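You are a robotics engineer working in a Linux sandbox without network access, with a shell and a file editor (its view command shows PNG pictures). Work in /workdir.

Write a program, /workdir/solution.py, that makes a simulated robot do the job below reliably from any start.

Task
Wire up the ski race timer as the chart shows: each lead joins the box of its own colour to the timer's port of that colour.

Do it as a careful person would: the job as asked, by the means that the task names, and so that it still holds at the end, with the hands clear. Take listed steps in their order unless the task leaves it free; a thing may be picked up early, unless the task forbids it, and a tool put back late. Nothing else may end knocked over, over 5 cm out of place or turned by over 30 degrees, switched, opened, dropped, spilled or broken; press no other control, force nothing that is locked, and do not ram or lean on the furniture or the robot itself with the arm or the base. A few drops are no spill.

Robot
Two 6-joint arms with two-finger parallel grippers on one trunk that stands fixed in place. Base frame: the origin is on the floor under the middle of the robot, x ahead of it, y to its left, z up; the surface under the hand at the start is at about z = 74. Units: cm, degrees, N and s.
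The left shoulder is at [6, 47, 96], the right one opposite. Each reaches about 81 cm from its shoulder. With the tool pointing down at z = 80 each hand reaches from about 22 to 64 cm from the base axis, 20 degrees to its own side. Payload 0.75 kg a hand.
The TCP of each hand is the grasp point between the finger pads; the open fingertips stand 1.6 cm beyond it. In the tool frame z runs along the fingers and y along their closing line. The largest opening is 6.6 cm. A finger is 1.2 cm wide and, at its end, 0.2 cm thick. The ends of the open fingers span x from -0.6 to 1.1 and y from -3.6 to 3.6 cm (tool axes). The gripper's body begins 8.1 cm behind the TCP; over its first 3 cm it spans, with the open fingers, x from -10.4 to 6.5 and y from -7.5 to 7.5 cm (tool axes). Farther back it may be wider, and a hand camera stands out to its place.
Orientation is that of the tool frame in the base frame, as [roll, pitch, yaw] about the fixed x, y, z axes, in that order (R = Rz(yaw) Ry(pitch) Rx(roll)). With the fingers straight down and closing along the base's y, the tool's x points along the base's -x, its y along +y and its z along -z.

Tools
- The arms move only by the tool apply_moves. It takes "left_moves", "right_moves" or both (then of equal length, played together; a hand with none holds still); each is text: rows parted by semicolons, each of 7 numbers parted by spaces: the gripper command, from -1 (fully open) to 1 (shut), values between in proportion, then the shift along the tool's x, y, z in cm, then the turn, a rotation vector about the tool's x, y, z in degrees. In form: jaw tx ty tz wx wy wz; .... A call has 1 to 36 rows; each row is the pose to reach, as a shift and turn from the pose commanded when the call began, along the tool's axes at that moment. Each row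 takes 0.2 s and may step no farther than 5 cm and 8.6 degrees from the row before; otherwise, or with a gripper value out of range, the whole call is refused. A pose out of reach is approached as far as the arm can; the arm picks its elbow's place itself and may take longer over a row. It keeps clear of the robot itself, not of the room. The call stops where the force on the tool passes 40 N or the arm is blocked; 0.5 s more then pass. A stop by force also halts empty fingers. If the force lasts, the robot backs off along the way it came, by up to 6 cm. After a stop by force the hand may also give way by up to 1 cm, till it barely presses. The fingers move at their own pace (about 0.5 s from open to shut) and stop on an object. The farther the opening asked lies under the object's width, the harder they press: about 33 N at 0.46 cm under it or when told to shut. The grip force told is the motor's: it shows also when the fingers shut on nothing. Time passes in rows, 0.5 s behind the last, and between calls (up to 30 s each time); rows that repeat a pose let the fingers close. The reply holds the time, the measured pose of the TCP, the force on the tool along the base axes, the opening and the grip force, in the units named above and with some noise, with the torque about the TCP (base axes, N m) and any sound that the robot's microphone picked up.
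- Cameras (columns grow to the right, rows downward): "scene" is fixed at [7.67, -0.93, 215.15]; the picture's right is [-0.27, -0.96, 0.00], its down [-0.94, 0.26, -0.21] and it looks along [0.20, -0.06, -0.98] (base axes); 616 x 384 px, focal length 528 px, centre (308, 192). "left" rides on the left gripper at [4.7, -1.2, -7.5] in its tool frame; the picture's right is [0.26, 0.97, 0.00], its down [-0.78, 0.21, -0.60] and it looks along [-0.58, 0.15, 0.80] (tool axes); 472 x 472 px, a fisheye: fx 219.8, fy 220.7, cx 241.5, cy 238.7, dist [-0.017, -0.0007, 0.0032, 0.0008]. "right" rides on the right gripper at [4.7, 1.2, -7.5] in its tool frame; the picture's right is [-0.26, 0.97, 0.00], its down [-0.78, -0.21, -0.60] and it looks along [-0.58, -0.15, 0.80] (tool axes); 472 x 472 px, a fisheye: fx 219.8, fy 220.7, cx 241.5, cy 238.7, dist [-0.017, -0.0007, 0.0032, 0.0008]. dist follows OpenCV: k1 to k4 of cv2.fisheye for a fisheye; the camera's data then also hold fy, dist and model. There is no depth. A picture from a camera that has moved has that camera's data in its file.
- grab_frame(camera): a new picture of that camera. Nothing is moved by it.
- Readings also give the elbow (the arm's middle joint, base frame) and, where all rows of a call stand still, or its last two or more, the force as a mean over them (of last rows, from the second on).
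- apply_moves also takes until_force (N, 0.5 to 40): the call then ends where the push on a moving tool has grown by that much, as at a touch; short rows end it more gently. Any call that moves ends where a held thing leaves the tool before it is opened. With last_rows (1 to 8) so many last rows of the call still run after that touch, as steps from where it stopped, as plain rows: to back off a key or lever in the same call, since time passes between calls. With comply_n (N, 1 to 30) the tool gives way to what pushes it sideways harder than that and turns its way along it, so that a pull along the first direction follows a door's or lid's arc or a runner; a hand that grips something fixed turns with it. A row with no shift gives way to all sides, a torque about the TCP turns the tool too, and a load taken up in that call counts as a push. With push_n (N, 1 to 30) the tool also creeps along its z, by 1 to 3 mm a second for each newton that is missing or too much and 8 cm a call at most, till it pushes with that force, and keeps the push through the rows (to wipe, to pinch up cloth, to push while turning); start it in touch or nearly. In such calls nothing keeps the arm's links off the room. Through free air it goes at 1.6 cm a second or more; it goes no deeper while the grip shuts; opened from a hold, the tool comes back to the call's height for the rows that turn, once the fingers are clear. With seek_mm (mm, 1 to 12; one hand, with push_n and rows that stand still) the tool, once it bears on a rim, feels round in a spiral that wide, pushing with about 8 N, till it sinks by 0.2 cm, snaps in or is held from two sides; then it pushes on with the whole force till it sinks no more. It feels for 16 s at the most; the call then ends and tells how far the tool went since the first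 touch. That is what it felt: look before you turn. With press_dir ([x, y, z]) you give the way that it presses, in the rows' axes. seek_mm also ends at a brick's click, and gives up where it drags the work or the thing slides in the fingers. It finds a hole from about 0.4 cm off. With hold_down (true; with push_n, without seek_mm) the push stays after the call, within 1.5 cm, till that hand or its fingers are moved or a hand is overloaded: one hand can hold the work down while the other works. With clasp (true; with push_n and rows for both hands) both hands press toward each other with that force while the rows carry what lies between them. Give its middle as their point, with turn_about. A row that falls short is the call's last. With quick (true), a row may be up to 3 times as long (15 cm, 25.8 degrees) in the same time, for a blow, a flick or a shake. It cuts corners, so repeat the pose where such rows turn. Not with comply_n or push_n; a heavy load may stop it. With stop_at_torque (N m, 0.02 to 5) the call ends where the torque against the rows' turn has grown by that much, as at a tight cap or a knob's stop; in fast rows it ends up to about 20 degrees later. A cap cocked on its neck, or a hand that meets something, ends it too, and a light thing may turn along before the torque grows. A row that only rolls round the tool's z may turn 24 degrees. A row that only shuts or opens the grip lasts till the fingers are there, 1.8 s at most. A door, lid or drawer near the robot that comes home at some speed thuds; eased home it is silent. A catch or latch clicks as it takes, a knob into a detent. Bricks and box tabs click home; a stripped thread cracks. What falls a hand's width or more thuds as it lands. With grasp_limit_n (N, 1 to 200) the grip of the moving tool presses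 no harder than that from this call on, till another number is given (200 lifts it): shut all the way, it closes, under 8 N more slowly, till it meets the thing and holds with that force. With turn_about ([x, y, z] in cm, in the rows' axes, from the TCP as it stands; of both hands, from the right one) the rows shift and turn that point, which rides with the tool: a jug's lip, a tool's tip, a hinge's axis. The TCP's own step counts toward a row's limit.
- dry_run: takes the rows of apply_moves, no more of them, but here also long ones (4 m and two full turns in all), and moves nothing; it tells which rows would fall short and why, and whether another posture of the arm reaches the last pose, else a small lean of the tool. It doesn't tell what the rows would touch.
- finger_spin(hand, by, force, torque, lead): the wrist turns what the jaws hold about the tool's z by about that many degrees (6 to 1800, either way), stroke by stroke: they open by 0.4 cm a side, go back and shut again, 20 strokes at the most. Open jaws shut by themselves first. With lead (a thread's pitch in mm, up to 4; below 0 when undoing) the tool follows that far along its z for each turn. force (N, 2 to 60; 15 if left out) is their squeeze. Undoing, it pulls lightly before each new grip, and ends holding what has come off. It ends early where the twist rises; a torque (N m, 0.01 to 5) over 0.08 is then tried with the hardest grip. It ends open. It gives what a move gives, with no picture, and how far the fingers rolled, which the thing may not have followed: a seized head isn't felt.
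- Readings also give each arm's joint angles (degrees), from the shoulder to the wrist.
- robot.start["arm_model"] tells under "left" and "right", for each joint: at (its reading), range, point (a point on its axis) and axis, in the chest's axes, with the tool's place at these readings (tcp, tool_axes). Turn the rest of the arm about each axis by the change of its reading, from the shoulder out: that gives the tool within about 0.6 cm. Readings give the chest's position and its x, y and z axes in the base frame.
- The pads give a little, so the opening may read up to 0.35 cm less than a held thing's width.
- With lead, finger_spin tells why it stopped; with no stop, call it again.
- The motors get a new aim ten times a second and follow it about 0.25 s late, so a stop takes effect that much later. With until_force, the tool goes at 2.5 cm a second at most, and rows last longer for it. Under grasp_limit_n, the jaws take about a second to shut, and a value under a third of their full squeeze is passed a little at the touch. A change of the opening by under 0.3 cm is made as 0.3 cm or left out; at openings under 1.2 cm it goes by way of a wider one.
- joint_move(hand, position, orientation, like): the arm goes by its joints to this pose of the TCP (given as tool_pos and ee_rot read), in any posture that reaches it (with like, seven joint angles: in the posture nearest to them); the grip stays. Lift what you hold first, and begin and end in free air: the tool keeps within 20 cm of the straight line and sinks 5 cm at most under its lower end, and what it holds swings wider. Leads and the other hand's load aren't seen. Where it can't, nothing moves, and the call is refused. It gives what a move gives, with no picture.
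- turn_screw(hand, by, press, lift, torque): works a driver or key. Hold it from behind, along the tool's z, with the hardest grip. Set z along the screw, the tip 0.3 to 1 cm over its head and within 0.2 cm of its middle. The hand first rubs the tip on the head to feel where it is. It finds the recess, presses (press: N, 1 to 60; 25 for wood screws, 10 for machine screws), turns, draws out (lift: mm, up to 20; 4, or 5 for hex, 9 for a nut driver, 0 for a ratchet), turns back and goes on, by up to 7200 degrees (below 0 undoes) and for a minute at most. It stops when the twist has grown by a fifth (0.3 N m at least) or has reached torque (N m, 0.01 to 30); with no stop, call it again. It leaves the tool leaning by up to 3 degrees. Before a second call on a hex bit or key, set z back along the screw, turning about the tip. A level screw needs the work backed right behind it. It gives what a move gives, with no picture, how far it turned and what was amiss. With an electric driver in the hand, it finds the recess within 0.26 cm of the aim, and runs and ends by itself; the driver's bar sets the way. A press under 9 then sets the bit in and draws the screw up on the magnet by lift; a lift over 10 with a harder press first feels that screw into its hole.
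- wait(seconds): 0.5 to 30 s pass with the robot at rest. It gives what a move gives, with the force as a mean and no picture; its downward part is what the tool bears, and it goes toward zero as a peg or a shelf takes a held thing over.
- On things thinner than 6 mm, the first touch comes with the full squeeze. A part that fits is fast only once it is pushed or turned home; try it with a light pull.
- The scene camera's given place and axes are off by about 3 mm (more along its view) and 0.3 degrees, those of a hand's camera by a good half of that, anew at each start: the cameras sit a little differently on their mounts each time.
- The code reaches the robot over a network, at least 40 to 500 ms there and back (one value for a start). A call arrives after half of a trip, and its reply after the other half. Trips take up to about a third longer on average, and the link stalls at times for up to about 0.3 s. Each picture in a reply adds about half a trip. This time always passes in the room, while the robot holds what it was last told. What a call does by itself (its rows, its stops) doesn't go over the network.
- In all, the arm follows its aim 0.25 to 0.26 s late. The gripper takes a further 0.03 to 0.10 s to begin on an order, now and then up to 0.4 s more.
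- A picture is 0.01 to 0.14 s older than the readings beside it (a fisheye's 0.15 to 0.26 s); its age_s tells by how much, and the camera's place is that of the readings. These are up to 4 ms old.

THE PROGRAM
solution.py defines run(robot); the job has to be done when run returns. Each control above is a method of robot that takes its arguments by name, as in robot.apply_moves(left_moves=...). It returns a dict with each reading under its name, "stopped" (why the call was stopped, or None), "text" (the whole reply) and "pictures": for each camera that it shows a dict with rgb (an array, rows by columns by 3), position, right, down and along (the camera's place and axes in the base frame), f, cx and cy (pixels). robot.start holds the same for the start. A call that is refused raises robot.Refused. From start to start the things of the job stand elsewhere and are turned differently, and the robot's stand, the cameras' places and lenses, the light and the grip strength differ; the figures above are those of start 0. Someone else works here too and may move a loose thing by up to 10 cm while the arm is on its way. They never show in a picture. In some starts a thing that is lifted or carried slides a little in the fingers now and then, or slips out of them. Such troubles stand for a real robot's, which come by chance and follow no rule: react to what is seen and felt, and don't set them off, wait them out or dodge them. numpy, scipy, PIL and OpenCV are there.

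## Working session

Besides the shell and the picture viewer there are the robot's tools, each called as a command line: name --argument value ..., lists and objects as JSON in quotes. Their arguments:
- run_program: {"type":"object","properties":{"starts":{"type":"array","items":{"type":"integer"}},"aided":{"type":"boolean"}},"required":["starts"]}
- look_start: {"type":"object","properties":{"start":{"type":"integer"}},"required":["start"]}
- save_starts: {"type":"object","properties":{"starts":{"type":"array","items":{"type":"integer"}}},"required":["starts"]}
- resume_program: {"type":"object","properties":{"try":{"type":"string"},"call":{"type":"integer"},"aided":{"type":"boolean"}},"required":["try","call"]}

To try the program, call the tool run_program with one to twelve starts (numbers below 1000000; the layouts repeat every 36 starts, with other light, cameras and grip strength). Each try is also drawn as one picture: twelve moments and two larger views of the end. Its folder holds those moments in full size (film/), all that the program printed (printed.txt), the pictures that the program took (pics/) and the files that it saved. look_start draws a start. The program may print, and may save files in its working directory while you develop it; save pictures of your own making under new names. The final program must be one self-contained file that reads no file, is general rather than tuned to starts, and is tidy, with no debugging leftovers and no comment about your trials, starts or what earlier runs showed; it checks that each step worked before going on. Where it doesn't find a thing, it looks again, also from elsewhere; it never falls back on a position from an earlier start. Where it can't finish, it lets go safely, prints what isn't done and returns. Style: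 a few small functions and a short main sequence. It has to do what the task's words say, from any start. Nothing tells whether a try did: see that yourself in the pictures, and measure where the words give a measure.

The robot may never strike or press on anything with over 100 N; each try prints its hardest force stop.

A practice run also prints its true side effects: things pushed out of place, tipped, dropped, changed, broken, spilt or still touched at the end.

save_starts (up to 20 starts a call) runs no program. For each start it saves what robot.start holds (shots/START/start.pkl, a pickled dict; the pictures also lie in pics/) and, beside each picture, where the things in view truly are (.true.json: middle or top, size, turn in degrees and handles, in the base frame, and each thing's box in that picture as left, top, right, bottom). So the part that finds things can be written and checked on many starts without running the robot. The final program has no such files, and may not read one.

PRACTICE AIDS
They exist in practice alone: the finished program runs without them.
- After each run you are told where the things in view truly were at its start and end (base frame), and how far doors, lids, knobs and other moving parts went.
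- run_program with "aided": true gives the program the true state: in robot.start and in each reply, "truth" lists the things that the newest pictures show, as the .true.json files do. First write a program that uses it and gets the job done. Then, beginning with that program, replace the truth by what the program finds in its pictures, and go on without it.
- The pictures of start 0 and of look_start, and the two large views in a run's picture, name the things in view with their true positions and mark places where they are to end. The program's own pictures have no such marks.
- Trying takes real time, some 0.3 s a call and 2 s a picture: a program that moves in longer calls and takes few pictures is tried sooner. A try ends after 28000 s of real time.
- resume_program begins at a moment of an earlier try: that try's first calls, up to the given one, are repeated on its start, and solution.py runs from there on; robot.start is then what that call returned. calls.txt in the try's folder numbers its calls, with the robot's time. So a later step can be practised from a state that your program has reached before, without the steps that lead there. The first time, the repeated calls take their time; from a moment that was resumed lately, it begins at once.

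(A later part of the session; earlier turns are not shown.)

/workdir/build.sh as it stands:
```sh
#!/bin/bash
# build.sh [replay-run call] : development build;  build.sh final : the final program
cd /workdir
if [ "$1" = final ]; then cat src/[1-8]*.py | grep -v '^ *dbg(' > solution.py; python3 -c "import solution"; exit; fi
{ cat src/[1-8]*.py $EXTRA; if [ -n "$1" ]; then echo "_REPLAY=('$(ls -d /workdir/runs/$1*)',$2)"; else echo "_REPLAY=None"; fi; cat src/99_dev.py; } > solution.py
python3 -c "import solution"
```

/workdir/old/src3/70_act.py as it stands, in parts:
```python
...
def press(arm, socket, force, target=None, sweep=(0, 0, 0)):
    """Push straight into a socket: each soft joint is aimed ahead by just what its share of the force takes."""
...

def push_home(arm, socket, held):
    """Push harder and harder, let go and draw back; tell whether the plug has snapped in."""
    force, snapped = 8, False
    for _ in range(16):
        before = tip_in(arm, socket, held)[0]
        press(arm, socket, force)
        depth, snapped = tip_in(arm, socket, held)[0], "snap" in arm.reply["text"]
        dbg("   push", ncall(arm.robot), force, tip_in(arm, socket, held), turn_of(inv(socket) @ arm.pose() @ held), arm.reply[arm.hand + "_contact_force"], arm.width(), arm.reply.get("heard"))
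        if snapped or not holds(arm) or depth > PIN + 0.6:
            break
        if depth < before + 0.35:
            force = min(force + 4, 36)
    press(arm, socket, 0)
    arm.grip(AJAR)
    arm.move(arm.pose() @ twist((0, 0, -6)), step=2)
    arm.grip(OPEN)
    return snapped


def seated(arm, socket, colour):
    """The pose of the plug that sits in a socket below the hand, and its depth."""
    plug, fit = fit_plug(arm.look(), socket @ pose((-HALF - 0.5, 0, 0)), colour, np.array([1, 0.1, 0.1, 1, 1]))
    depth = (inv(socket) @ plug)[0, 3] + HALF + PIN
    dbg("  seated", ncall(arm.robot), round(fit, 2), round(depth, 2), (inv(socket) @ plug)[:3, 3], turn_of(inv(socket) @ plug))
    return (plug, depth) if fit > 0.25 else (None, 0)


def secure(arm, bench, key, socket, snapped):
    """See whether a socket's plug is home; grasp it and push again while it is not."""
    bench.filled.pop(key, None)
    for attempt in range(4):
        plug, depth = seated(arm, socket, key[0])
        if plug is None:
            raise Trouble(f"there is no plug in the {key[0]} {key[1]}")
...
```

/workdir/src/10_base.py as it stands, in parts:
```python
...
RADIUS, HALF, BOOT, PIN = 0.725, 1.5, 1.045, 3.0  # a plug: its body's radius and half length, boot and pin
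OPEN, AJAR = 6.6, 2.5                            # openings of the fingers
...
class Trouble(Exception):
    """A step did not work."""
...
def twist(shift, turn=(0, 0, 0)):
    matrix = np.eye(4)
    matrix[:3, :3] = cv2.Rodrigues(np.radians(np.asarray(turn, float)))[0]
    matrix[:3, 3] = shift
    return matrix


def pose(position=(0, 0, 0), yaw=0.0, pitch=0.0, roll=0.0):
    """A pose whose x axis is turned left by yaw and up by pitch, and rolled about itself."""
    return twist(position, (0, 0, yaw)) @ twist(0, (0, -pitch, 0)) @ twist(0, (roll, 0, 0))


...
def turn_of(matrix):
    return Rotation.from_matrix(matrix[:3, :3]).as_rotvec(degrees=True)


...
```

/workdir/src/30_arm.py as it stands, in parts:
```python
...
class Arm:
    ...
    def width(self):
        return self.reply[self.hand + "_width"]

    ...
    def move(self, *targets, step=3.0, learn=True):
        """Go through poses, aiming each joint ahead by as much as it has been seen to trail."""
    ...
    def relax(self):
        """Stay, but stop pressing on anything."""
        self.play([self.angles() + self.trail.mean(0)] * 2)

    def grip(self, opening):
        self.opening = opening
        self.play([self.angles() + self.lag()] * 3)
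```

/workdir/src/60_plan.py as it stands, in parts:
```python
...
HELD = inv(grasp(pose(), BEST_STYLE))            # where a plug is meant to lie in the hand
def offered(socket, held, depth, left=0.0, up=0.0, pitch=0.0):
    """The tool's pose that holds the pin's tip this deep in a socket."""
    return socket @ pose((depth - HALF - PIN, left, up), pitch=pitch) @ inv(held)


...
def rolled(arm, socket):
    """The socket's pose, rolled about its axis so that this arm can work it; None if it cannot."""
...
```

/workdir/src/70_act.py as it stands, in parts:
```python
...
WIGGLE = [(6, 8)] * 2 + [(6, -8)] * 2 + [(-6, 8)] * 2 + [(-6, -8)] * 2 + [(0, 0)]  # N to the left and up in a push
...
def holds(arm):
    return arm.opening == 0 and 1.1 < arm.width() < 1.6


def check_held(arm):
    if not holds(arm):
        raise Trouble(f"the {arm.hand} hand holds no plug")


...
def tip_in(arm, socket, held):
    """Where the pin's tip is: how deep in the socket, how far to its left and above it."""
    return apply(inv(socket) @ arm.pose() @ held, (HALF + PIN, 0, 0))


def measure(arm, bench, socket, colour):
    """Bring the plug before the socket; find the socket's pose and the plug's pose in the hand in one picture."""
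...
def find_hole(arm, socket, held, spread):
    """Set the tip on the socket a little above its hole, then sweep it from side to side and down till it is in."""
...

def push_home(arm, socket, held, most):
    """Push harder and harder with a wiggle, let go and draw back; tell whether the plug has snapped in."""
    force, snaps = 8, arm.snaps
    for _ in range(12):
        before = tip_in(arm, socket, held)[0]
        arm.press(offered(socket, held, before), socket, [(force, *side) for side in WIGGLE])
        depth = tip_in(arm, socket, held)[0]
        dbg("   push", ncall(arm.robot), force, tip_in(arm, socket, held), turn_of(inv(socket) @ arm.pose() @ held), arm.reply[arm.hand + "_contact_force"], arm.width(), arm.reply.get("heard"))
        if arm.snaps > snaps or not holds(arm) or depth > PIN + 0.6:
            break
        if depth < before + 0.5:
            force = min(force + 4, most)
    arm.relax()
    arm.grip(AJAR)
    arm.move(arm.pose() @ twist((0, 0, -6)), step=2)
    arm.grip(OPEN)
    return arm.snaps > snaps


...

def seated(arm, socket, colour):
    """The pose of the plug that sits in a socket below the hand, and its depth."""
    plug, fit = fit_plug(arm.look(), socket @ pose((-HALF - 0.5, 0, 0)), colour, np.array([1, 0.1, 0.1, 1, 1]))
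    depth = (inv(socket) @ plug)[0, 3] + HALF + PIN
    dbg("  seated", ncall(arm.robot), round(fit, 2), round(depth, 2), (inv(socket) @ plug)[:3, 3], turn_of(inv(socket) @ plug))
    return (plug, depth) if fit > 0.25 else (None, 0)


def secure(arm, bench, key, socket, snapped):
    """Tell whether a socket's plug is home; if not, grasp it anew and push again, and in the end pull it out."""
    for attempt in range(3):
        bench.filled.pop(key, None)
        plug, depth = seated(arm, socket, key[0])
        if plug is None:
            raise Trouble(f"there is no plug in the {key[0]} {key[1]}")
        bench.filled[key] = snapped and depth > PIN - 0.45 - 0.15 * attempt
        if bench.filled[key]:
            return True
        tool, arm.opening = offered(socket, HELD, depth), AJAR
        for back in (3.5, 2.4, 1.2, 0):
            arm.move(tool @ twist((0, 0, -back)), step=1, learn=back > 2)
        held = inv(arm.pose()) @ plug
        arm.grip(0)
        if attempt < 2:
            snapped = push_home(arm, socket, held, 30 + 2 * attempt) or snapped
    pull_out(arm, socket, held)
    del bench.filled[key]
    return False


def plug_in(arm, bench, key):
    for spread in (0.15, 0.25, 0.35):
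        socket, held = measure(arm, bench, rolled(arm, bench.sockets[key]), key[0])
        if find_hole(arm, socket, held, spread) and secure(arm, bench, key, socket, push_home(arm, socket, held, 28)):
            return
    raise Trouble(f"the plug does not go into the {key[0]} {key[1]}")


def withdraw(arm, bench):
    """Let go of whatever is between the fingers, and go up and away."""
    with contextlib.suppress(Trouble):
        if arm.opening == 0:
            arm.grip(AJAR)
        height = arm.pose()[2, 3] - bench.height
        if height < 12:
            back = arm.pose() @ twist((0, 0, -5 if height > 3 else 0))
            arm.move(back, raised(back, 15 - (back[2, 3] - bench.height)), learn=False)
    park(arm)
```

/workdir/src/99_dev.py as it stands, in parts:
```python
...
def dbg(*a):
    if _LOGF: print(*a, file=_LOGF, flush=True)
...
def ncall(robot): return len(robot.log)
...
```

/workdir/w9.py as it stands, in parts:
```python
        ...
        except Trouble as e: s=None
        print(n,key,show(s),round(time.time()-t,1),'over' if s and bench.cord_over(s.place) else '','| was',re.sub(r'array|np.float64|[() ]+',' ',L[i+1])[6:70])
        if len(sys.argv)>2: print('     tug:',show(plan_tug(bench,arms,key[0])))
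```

```bash
cd /workdir; grep -v 'descend\|near\|sweep\|trail\|touch' runs/026_start6/dbg.txt | cut -c1-170 | sed 's/np.float64//g; s/  */ /g'; 
```

```text
## ('red', 'port') 50 [(0.98, 42.3, 3.6, -120), (0.96, 37.9, 5.8, -120), (0.26, 39.5, 5.8, 150), (0.23, 40.7, 3.6, -30)]
 plan left red [40.1 10. ] (30, 0, 0) (array([40.1, 20. ]), 70) TUG
 tug 52 [40.1 10. ] [-0.44 0.05]
 down [ 0.2 -0.12 0.07] [-3.4, 3.2, 6.3]
 relaxed [ 0.21 -0.13 0.05] [2.3, -2.6, 0.5]
 width 0.28 58
## ('yellow', 'port') 69 [(0.96, 25.1, 1.2, 80), (0.95, 29.7, 0.2, 80), (0.21, 28.1, -0.2, -10), (0.19, 28.9, -3.6, -100)]
 plan right yellow [28.9 -3.8] (10, 0, 0) (array([ 33.9 , -12.46]), 80) TUG
 tug 71 [28.9 -3.8] [-0.46 0.32]
 down [-0.08 -0.12 0.01] [-6.3, -13.1, 11.3]
 relaxed [-0.05 -0.25 -0.02] [-2.8, -4.2, 0.4]
 width 0.24 77
## ('blue', 'port') 88 [(1.04, 24.3, 19.8, -110), (0.87, 28.9, 18.4, -110), (0.23, 25.7, 23.8, 80), (0.21, 25.9, 20.0, 160)]
 plan left blue [25.7 23.8] (30, 0, 180) (array([34.36, 28.8 ]), 70) TUG
 tug 90 [25.7 23.8] [0.82 0.09]
 down [-0.01 0.55 0.11] [-4.1, 2.5, 4.3]
 relaxed [0.11 0.49 0.11] [-3.3, 2.4, -0.6]
 width 0.24 96
## ('red', 'port') 107 [(0.99, 37.9, 15.0, -100), (0.97, 42.5, 3.8, -110), (0.23, 46.1, 36.0, 20), (0.22, 47.1, 24.4, -130)]
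 plan left red [38.3 19.2] (30, 0, 0) (array([33.3 , 27.86]), 90) TUG
 tug 109 [38.3 19.2] [ 0.2 -0.2]
 down [ 0.17 -0.05 0.06] [-0.9, 0.2, 7.1]
 relaxed [ 0.16 -0.04 0.03] [-1.2, -0.3, 2.9]
 width 0.28 115
## ('green', 'port') 126 [(1.11, 35.5, -10.2, 110), (1.1, 40.1, -8.8, 110), (0.33, 36.7, -14.2, -80), (0.32, 41.3, -12.8, -80)] ['left']
 plan right green [ 35.5 -10.2] (30, 0, 0) (array([32.3, 12. ]), 105) 
 close look 128 1.34 0.56 [ 35.5 -10.2 75.19] [ 35.4 -10.09 75.14] 110 105 pitch 1.0
 down [-0.06 0.01 0.01] [-6.2, -5.5, 6.1]
 relaxed [-0.02 0. -0.03] [-0.3, 0.3, 0.1]
 width 1.36 134
 backing out
## ('green', 'port') 148 [(1.11, 32.3, 11.8, 90), (1.08, 45.1, -3.4, 70), (0.33, 43.7, -7.6, -100), (0.32, 27.3, -17.2, -20)] ['left']
 plan left green [32.3 11.8] (30, 0, 0) None 
 close look 150 1.36 0.49 [32.3 11.8 75.19] [32.39 11.68 75.12] 90 87 pitch 0.0
 down [-0.18 -0.02 0.28] [-3.6, 7.2, 2.4]
 relaxed [-0.15 -0.03 0.28] [1.3, -3.0, -0.6]
 width 1.33 157
 measure 160 0.42 held [-0.16 -0.02 -0.18] [ 0. -1.76 0.03] socket [-0. -0.04 -0.11] q [ 53.53 27.14 102.41 -19.61 40.14 66.53]
 push 171 8 [ 1.25 0.09 -0.01] [-0.12 -0.17 0.67] [-4.9, -1.2, 3.2] 1.33 None
 push 172 12 [1.58 0.14 0.05] [ 0.07 -0.12 0.27] [-11.6, 0.9, 0.3] 1.33 None
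 push 173 16 [1.9 0.17 0.07] [-0.19 -0.1 0.73] [-10.9, -4.5, 0.8] 1.33 None
 push 174 20 [2.12 0.16 0.01] [-0.36 0.13 0.84] [-19.7, -1.2, 1.3] 1.33 None
 push 175 24 [2.66 0.17 0.02] [-0.16 0.19 0.54] [-24.1, 1.2, -1.7] 1.33 None
 push 176 24 [3.21 0.17 0.04] [-0.45 -0.23 1.2 ] [-19.0, -3.5, 2.1] 1.33 snap
 seated 181 0.43 3.08 [-1.42 -0.03 0. ] [ 0. -0.12 0.19]
 seated 185 0.42 2.95 [-1.55 -0.09 -0.02] [-0. 0.1 0.16]
 push 191 8 [ 3. -0.02 -0.03] [0.17 0.19 0.47] [-12.1, 0.9, 4.3] 1.33 None
 push 192 12 [ 3. 0.01 -0.05] [0.28 0.52 0.42] [-16.2, 2.1, 0.4] 1.33 None
 push 193 16 [ 3.03 0.02 -0.1 ] [0.02 0.53 0.37] [-24.2, 1.9, 6.0] 1.33 None
 push 194 20 [ 3.06 0.03 -0.09] [-0.08 0.42 0.52] [-28.8, 3.1, 6.6] 1.33 None
 push 195 24 [ 3.05 0.07 -0.07] [0. 0.4 0.77] [-31.6, 3.2, 3.0] 1.33 None
 push 196 28 [ 3.08 0.04 -0.06] [0.11 0.53 0.42] [-36.4, 7.3, 6.2] 1.33 None
 call 197 apply_moves stopped: stopped in row 3 (left hand): the force on the tool passed its limit at 40 N (the readings are from after the stop); the commanded pose is
 push 197 30 [ 3.03 -0.04 -0.07] [0.19 0.51 0.58] [-2.6, 0.2, 5.2] 1.33 None
 push 198 30 [ 3.11 0.11 -0.06] [0.01 0.41 0.77] [-31.1, -5.2, 6.1] 1.33 None
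 call 199 apply_moves stopped: stopped in row 8 (left hand): the force on the tool passed its limit at 40 N (the readings are from after the stop); the commanded pose is
 push 199 30 [ 3.06 -0.02 -0.06] [0.18 0.41 0.47] [-2.4, -0.3, 5.0] 1.33 None
 push 200 30 [ 3.1 0.09 -0.06] [0.1 0.52 0.62] [-38.5, 4.8, 2.7] 1.33 None
 call 201 apply_moves stopped: stopped in row 9 (left hand): the force on the tool passed its limit at 40 N (the readings are from after the stop); the commanded pose is
 push 201 30 [ 3.06 -0.03 -0.09] [0.36 0.51 0.58] [-3.1, -0.7, 5.4] 1.33 None
 call 202 apply_moves stopped: stopped in row 9 (left hand): the force on the tool passed its limit at 40 N (the readings are from after the stop); the commanded pose is
 push 202 30 [ 3.07 -0.03 -0.08] [0.27 0.4 0.63] [-2.8, -0.3, 5.5] 1.33 None
 seated 207 0.42 2.97 [-1.53 -0.05 0. ] [-0. -0.09 -0.13]
 push 213 8 [ 3. -0.07 -0.03] [-0.08 0.22 0.33] [-15.9, 4.9, 6.1] 1.33 None
 push 214 12 [ 3. -0.08 -0.04] [0.09 0.11 0.13] [-16.6, -1.0, 9.5] 1.33 None
 push 215 16 [ 2.99 -0.06 -0.04] [0.01 0.23 0.18] [-19.5, -0.3, 4.5] 1.33 None
 push 216 20 [ 3.01 -0.04 -0.05] [-0.08 0.33 0.33] [-26.7, 1.0, 5.6] 1.33 None
 push 217 24 [ 3.03 -0.03 -0.04] [-0.08 0.33 0.33] [-32.2, 1.5, 5.0] 1.33 None
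 push 218 28 [ 3.04 -0.01 -0.03] [0.01 0.33 0.38] [-33.3, -1.3, 4.5] 1.33 None
 call 219 apply_moves stopped: stopped in row 4 (left hand): the force on the tool passed its limit at 40 N (the readings are from after the stop); the commanded pose is
 push 219 32 [ 2.99 -0.12 -0.03] [0.1 0.32 0.33] [-2.1, -0.2, 6.6] 1.33 None
 push 220 32 [ 3.07 -0.01 -0.01] [-0.09 0.11 0.43] [-32.9, -2.3, 6.5] 1.33 None
 call 221 apply_moves stopped: stopped in row 7 (left hand): the force on the tool passed its limit at 40 N (the readings are from after the stop); the commanded pose is
 push 221 32 [ 3.02 -0.14 -0.03] [0.18 0.21 0.28] [-2.1, -0.5, 5.6] 1.33 None
 push 222 32 [ 3.05 -0. -0.01] [0.01 0.22 0.38] [-38.3, 2.3, 2.3] 1.33 None
 call 223 apply_moves stopped: stopped in row 8 (left hand): the force on the tool passed its limit at 40 N (the readings are from after the stop); the commanded pose is
 push 223 32 [ 3.03 -0.14 -0.05] [0.18 0.32 0.28] [-2.2, -0.2, 5.7] 1.33 None
 call 224 apply_moves stopped: stopped in row 8 (left hand): the force on the tool passed its limit at 40 N (the readings are from after the stop); the commanded pose is
 push 224 32 [ 3.03 -0.13 -0.04] [0.27 0.32 0.33] [-2.5, -0.9, 5.7] 1.33 None
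 seated 229 0.44 2.96 [-1.54 -0.05 -0.01] [ 0. -0.03 0.03]
 pull 234 8 3.042144777591258 None
 pull 235 12 2.9935089672156416 None
 pull 236 16 2.9599284899737226 None
 pull 237 20 2.9233984675448017 None
 pull 238 24 2.7090663864904885 None
 pull 239 28 2.528054437471225 None
 pull 240 32 2.3244494691310122 None
 call 242 apply_moves stopped: stopped in row 5 (left hand): the force on the tool passed its limit at 43 N (the readings are from after the stop); the commanded pose is
real time 723 calls 245
```

```bash
cd /workdir; grep -v 'descend\|near\|sweep\|trail\|touch\| down\|relaxed' runs/026_start8/dbg.txt | cut -c1-150 | sed 's/np.float64//g; s/  */ /g'; 
```

```text
## ('red', 'port') 50 [(1.05, 43.9, 18.6, -70), (0.98, 40.5, 14.0, -60), (0.29, 42.5, 22.2, 110), (0.24, 24.7, -2.0, 70)]
 plan left red [38.5 18. ] (10, 0, 180) (array([33.5 , 26.66]), 120) TUG
 tug 52 [38.5 18. ] [0.55 0.15]
 width 0.19 58
## ('yellow', 'port') 69 [(1.23, 24.7, -2.0, 70), (0.99, 29.1, -3.8, 70), (0.26, 23.3, -6.0, -110), (0.22, 26.3, -1.8, 160)]
 plan right yellow [27.7 -8. ] (10, 0, 0) (array([ 32.7 , -16.66]), 70) TUG
 tug 71 [27.7 -8. ] [0.56 0.21]
 width 0.19 77
## ('blue', 'port') 88 [(0.78, 34.1, 9.2, -90), (0.76, 30.1, 9.4, -90), (0.22, 30.1, 13.6, 90), (0.22, 31.7, 38.0, 130)]
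 plan left blue [34.1 9.2] (10, 0, 180) (array([39.1 , 0.54]), 90) TUG
 tug 90 [34.1 9.2] [-0.4 0. ]
 width 1.33 96
## ('red', 'port') 107 [(1.01, 38.3, 16.6, -60), (0.98, 43.7, 18.4, -50), (0.26, 39.9, 16.6, -150), (0.25, 41.3, 21.6, 120)]
 plan left red [34.9 21.8] (10, 0, 0) (array([29.9 , 30.46]), 120) TUG
 tug 109 [34.9 21.8] [-0.72 -0.05]
 width 0.27 115
## ('green', 'port') 126 [(0.99, 42.1, -2.8, 120), (0.99, 38.1, -5.8, 130), (0.28, 44.3, -6.6, -60), (0.26, 39.7, -5.6, -150)] ['left', 'right']
 plan right green [38.1 -5.8] (10, 0, 0) (array([36.3, -6. ]), 105) 
 close look 128 1.39 0.55 [38.1 -5.8 74.37] [38.02 -5.86 74.37] 130 125 pitch 1.1
 width 1.33 134
## ('green', 'port') 147 [(1.04, 36.3, -6.2, 110), (1.02, 42.3, -3.0, 120), (0.3, 44.3, -6.4, -60), (0.24, 37.9, -10.2, -60)] ['left', 'right']
 plan right green [36.3 -6.2] (30, 0, 0) None 
 close look 149 1.38 0.57 [36.3 -6.2 74.37] [36.09 -6.13 74.38] 110 112 pitch 1.5
 width 1.33 155
 measure 158 0.41 held [-0.15 0.13 -0.37] [ -0.15 -20.45 -0.82] socket [-0. 0.09 -0.08] q [61.05 45.71 71.74 -6.74 32.49 72.74]
 TROUBLE the plug lies badly in the hand 165
## ('green', 'port') 171 [(1.1, 37.9, -4.0, 90), (1.1, 42.9, -2.2, 70), (0.41, 38.1, -8.0, -80), (0.4, 31.3, -15.2, -150)] ['left', 'right']
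 plan right green [37.9 -4. ] (30, 0, 0) None 
 close look 173 1.24 0.56 [37.9 -4. 74.37] [37.76 -3.89 74.37] 90 93 pitch 1.5
 width 1.33 179
 measure 182 0.37 held [-0.15 0.11 -0.05] [ 0.05 -4.56 1.14] socket [ 0. -0.16 -0.29] q [61.09 45.33 72.23 -7.14 32.37 73.24]
 measure 201 0.38 held [-0.27 0.12 0.06] [ 0.01 -2.78 0.26] socket [ 0. -0.06 -0.14] q [61.05 46.17 71.2 -7.38 32.94 73.05]
 push 211 8 [ 1.59 -0.22 0.25] [ 0.24 -0.4 0.13] [-5.7, 0.2, 2.8] 1.33 None
 push 212 8 [ 1.93 -0.19 0.17] [ 0.14 0.03 -0.69] [-14.1, -6.6, 2.5] 1.33 None
 push 213 12 [ 2.03 -0.18 0.1 ] [-0.23 0.22 -0.53] [-23.1, -14.4, 5.2] 1.33 None
 call 214 apply_moves stopped: stopped in row 3 (right hand): the force on the tool passed its limit at 40 N (the readings are from after the stop); 
 push 214 16 [ 2.04 -0.14 0.1 ] [-0.18 0.3 -0.8 ] [-1.0, 0.6, 7.2] 1.33 None
 call 215 apply_moves stopped: stopped in row 5 (right hand): the force on the tool passed its limit at 40 N (the readings are from after the stop); 
 push 215 20 [ 2.05 -0.12 0.1 ] [-0.2 0.26 -0.67] [-1.7, -1.0, 6.8] 1.33 None
 call 216 apply_moves stopped: stopped in row 4 (right hand): the force on the tool passed its limit at 40 N (the readings are from after the stop); 
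 push 216 24 [ 2.05 -0.13 0.1 ] [-0.02 0.21 -0.66] [-0.3, 0.2, 6.7] 1.33 None
 call 217 apply_moves stopped: stopped in row 4 (right hand): the force on the tool passed its limit at 40 N (the readings are from after the stop); 
 push 217 28 [ 2.31 -0.12 0.21] [-0.17 0.08 -0.54] [2.1, 4.1, 2.1] 1.33 None
 push 218 28 [ 3.11 -0.26 0.2 ] [ 0.12 -0.48 -0.17] [-25.7, -6.3, 2.1] 1.33 snap
 seated 223 0.42 3.21 [-1.29 -0.16 0.03] [-0. 0.03 0.44]
 seated 227 0.4 2.96 [-1.54 -0.01 0. ] [ 0. 0.22 -0.21]
 push 233 8 [ 3.06 -0.13 -0.02] [-0.28 0.11 0.25] [-13.3, 1.3, 4.6] 1.33 None
 push 234 12 [ 3.05 -0.14 -0.03] [-0.28 0.2 0.15] [-18.7, 3.9, 5.6] 1.33 None
 push 235 16 [ 3.06 -0.14 -0.04] [-0.19 0.29 0.21] [-23.1, 4.6, 4.2] 1.33 None
 push 236 20 [ 3.07 -0.15 -0.06] [-0.1 0.39 0.27] [-28.4, 4.7, 5.3] 1.33 None
 push 237 24 [ 3.08 -0.17 -0.08] [-0.18 0.39 0.22] [-30.1, 2.3, 5.9] 1.33 None
 call 238 apply_moves stopped: stopped in row 8 (left hand): the force on the tool passed its limit at 40 N (the readings are from after the stop); t
 push 238 28 [ 3.03 -0.13 -0.03] [-0.1 0.39 0.27] [-3.1, 2.0, 5.1] 1.33 None
 call 239 apply_moves stopped: stopped in row 9 (left hand): the force on the tool passed its limit at 40 N (the readings are from after the stop); t
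 push 239 30 [ 3.04 -0.12 -0.02] [-0.1 0.38 0.37] [-2.4, 2.0, 4.9] 1.33 None
 call 240 apply_moves stopped: stopped in row 9 (left hand): the force on the tool passed its limit at 40 N (the readings are from after the stop); t
 push 240 30 [ 3.04 -0.13 -0.03] [-0.19 0.48 0.33] [-3.5, 1.7, 5.1] 1.33 None
 call 241 apply_moves stopped: stopped in row 5 (left hand): the force on the tool passed its limit at 40 N (the readings are from after the stop); t
 push 241 30 [ 3.04 -0.14 -0.03] [-0.09 0.48 0.18] [-4.0, 2.0, 2.9] 1.33 None
 call 242 apply_moves stopped: stopped in row 9 (left hand): the force on the tool passed its limit at 40 N (the readings are from after the stop); t
 push 242 30 [ 3.05 -0.13 -0.04] [-0.1 0.48 0.28] [-2.6, 1.0, 5.1] 1.33 None
 call 243 apply_moves stopped: stopped in row 9 (left hand): the force on the tool passed its limit at 40 N (the readings are from after the stop); t
 push 243 30 [ 3.06 -0.12 -0.02] [-0.1 0.38 0.37] [-3.3, 1.7, 4.0] 1.33 None
 call 244 apply_moves stopped: stopped in row 9 (left hand): the force on the tool passed its limit at 40 N (the readings are from after the stop); t
 push 244 30 [ 3.06 -0.13 -0.02] [-0.1 0.39 0.27] [-3.0, 2.5, 5.0] 1.33 None
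 seated 249 0.41 2.99 [-1.51 0.03 -0.02] [ 0. 0.32 -0.19]
 push 255 8 [ 3.08 0.03 -0.08] [-0.2 0.31 0.52] [-17.2, 7.1, 5.9] 1.33 None
 push 256 12 [ 3.09 0.03 -0.09] [-0.11 0.4 0.58] [-23.0, 9.6, 3.8] 1.33 None
 push 257 16 [ 3.12 0.01 -0.11] [-0.1 0.5 0.49] [-30.0, 10.9, 5.5] 1.33 None
 call 258 apply_moves stopped: stopped in row 8 (left hand): the force on the tool passed its limit at 40 N (the readings are from after the stop); t
 push 258 20 [ 3.09 0.05 -0.1 ] [-0.02 0.68 0.55] [-2.2, -0.3, 4.2] 1.33 None
 push 259 24 [ 3.14 0.02 -0.11] [-0.2 0.49 0.64] [-34.6, 10.5, 2.2] 1.33 None
 call 260 apply_moves stopped: stopped in row 9 (left hand): the force on the tool passed its limit at 40 N (the readings are from after the stop); t
 push 260 28 [ 3.14 0.05 -0.07] [-0.11 0.49 0.59] [-1.2, 1.4, 4.7] 1.33 None
 call 261 apply_moves stopped: stopped in row 8 (left hand): the force on the tool passed its limit at 40 N (the readings are from after the stop); t
 push 261 32 [3.52 0.09 0.14] [-0.36 0.18 0.74] [3.5, -1.6, 2.1] 1.33 None
 push 262 32 [4. 0.04 0.26] [-0.49 -0.21 0.34] [-35.0, 5.7, 1.3] 1.33 None
 seated 267 0.41 2.94 [-1.56 0.04 0. ] [ 0. 0.05 -0.37]
 pull 272 8 2.977134544945168 None
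 pull 273 12 2.934386255278795 None
 pull 274 16 2.9251327041045236 None
 pull 275 20 2.9060495749366506 None
 pull 276 24 2.8272030834204847 None
 pull 277 28 2.6927856329398336 None
 pull 278 32 2.49523048603512 None
## ('green', 'port') 292 [(1.06, 42.9, -2.6, 70), (1.02, 34.7, 8.0, 40), (0.31, 22.7, -1.6, -160), (0.25, 29.3, -12.8, -150)] ['left', 'right']
 plan left green [34.7 8. ] (30, 0, 0) None 
 close look 294 1.48 0.47 [34.7 8. 74.37] [34.96 8.43 74.39] 40 38 pitch 1.2
 width 1.37 300
 backing out
 measure 304 0.39 held [-0.36 0.19 0.23] [ 0. 0.96 -0.34] socket [ 0. 0.15 -0.06] q [ 55.46 34.11 89.53 -17.5 48.85 68.56]
 push 315 8 [ 1.26 -0.09 0.09] [-0.13 -0.32 -0.03] [-7.7, 0.7, -0.3] 1.33 None
 push 316 12 [ 1.72 -0.1 0.09] [ 0.26 -0.34 -0.6 ] [-12.6, 3.8, -0.3] 1.33 None
 push 317 16 [ 2.05 -0.08 0.03] [ 0.18 -0.35 -0.24] [-18.9, 3.8, -0.2] 1.33 None
 push 318 20 [ 2.42 -0.06 0.01] [ 0.03 -0.36 -0.43] [-20.9, 1.0, -1.9] 1.33 None
 push 319 24 [ 3. -0.07 0.02] [-0.03 -0.57 -0.46] [-22.0, 1.6, -4.3] 1.33 None
 push 320 24 [ 3.21 -0.09 -0.02] [ 0.08 -0.21 -0.27] [-30.0, 6.2, -0.7] 1.33 snap
 seated 325 0.41 3.08 [-1.42 -0.12 -0.02] [ 0. 0.21 -0.08]
real time 1135 calls 327
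```

```bash
cd /workdir; python3 - <<'E'
def sub(f,a,b):
    s=open(f).read(); assert s.count(a)==1,(f,a,s.count(a)); open(f,'w').write(s.replace(a,b))
def cut(f,a,b,new):
    s=open(f).read(); i=s.index(a); j=s.index(b,i) if b else len(s); open(f,'w').write(s[:i]+new+s[j:])
A='src/70_act.py'
cut(A,'def push_home(','def seated(','''def push_home(arm, socket, held):
    """Push harder and harder with a wiggle, let go and draw back; tell whether the plug has snapped in."""
    force, snaps, depth = 8, arm.snaps, tip_in(arm, socket, held)[0]
    while force <= 40 and arm.snaps == snaps and holds(arm) and depth < PIN + 0.6:
        arm.press(offered(socket, held, depth), socket, [(min(force, 30), *side) for side in WIGGLE])
        before, depth = depth, tip_in(arm, socket, held)[0]
        dbg("   push", ncall(arm.robot), force, tip_in(arm, socket, held), turn_of(inv(socket) @ arm.pose() @ held), arm.reply[arm.hand + "_contact_force"], arm.width(), arm.reply.get("heard"))
        force += 4 if depth < before + 0.5 else 1
    let_go(arm)
    return arm.snaps > snaps


def let_go(arm):
    arm.relax()
    arm.grip(AJAR)
    arm.move(arm.pose() @ twist((0, 0, -6)), step=2)
    arm.grip(OPEN)


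def pull_out(arm, socket, held):
    """Pull at a plug, harder and harder; tell whether it has come out."""
    for force in range(8, 29, 4):
        arm.press(offered(socket, held, tip_in(arm, socket, held)[0]), socket, [(-force, *side) for side in WIGGLE])
        dbg("   pull", ncall(arm.robot), force, tip_in(arm, socket, held), arm.reply.get("heard"))
        check_held(arm)
        if tip_in(arm, socket, held)[0] < 1.8:
            arm.move(offered(socket, held, -1), offered(socket, held, -3, 0, 1), step=1, learn=False)
            return True
    let_go(arm)
    return False


''')
cut(A,'def secure(','def withdraw(','''def secure(arm, bench, key, socket, snapped):
    """Tell whether a socket's plug is home. One that is not is grasped anew and pushed, and at last pulled out."""
    for action in (push_home, push_home, pull_out, push_home):
        bench.filled.pop(key, None)
        plug, depth = seated(arm, socket, key[0])
        if plug is None:
            raise Trouble(f"there is no plug in the {key[0]} {key[1]}")
        bench.filled[key] = snapped and depth > PIN - 0.45
        if bench.filled[key]:
            return True
        tool, arm.opening = offered(socket, HELD, depth), AJAR
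        for back in (3.5, 2.4, 1.2, 0):
            arm.move(tool @ twist((0, 0, -back)), step=1, learn=back > 2)
        held = inv(arm.pose()) @ plug
        arm.grip(0)
        moved = action(arm, socket, held)
        if action is pull_out and moved:
            del bench.filled[key]
            return False
        snapped = snapped or moved
    bench.filled[key] = True
    return True


def plug_in(arm, bench, key):
    for spread in (0.15, 0.25, 0.35):
        socket, held = measure(arm, bench, rolled(arm, bench.sockets[key]), key[0])
        if find_hole(arm, socket, held, spread) and secure(arm, bench, key, socket, push_home(arm, socket, held)):
            return
    raise Trouble(f"the plug does not go into the {key[0]} {key[1]}")


''')
E
./build.sh
```

```text
(no output)
```

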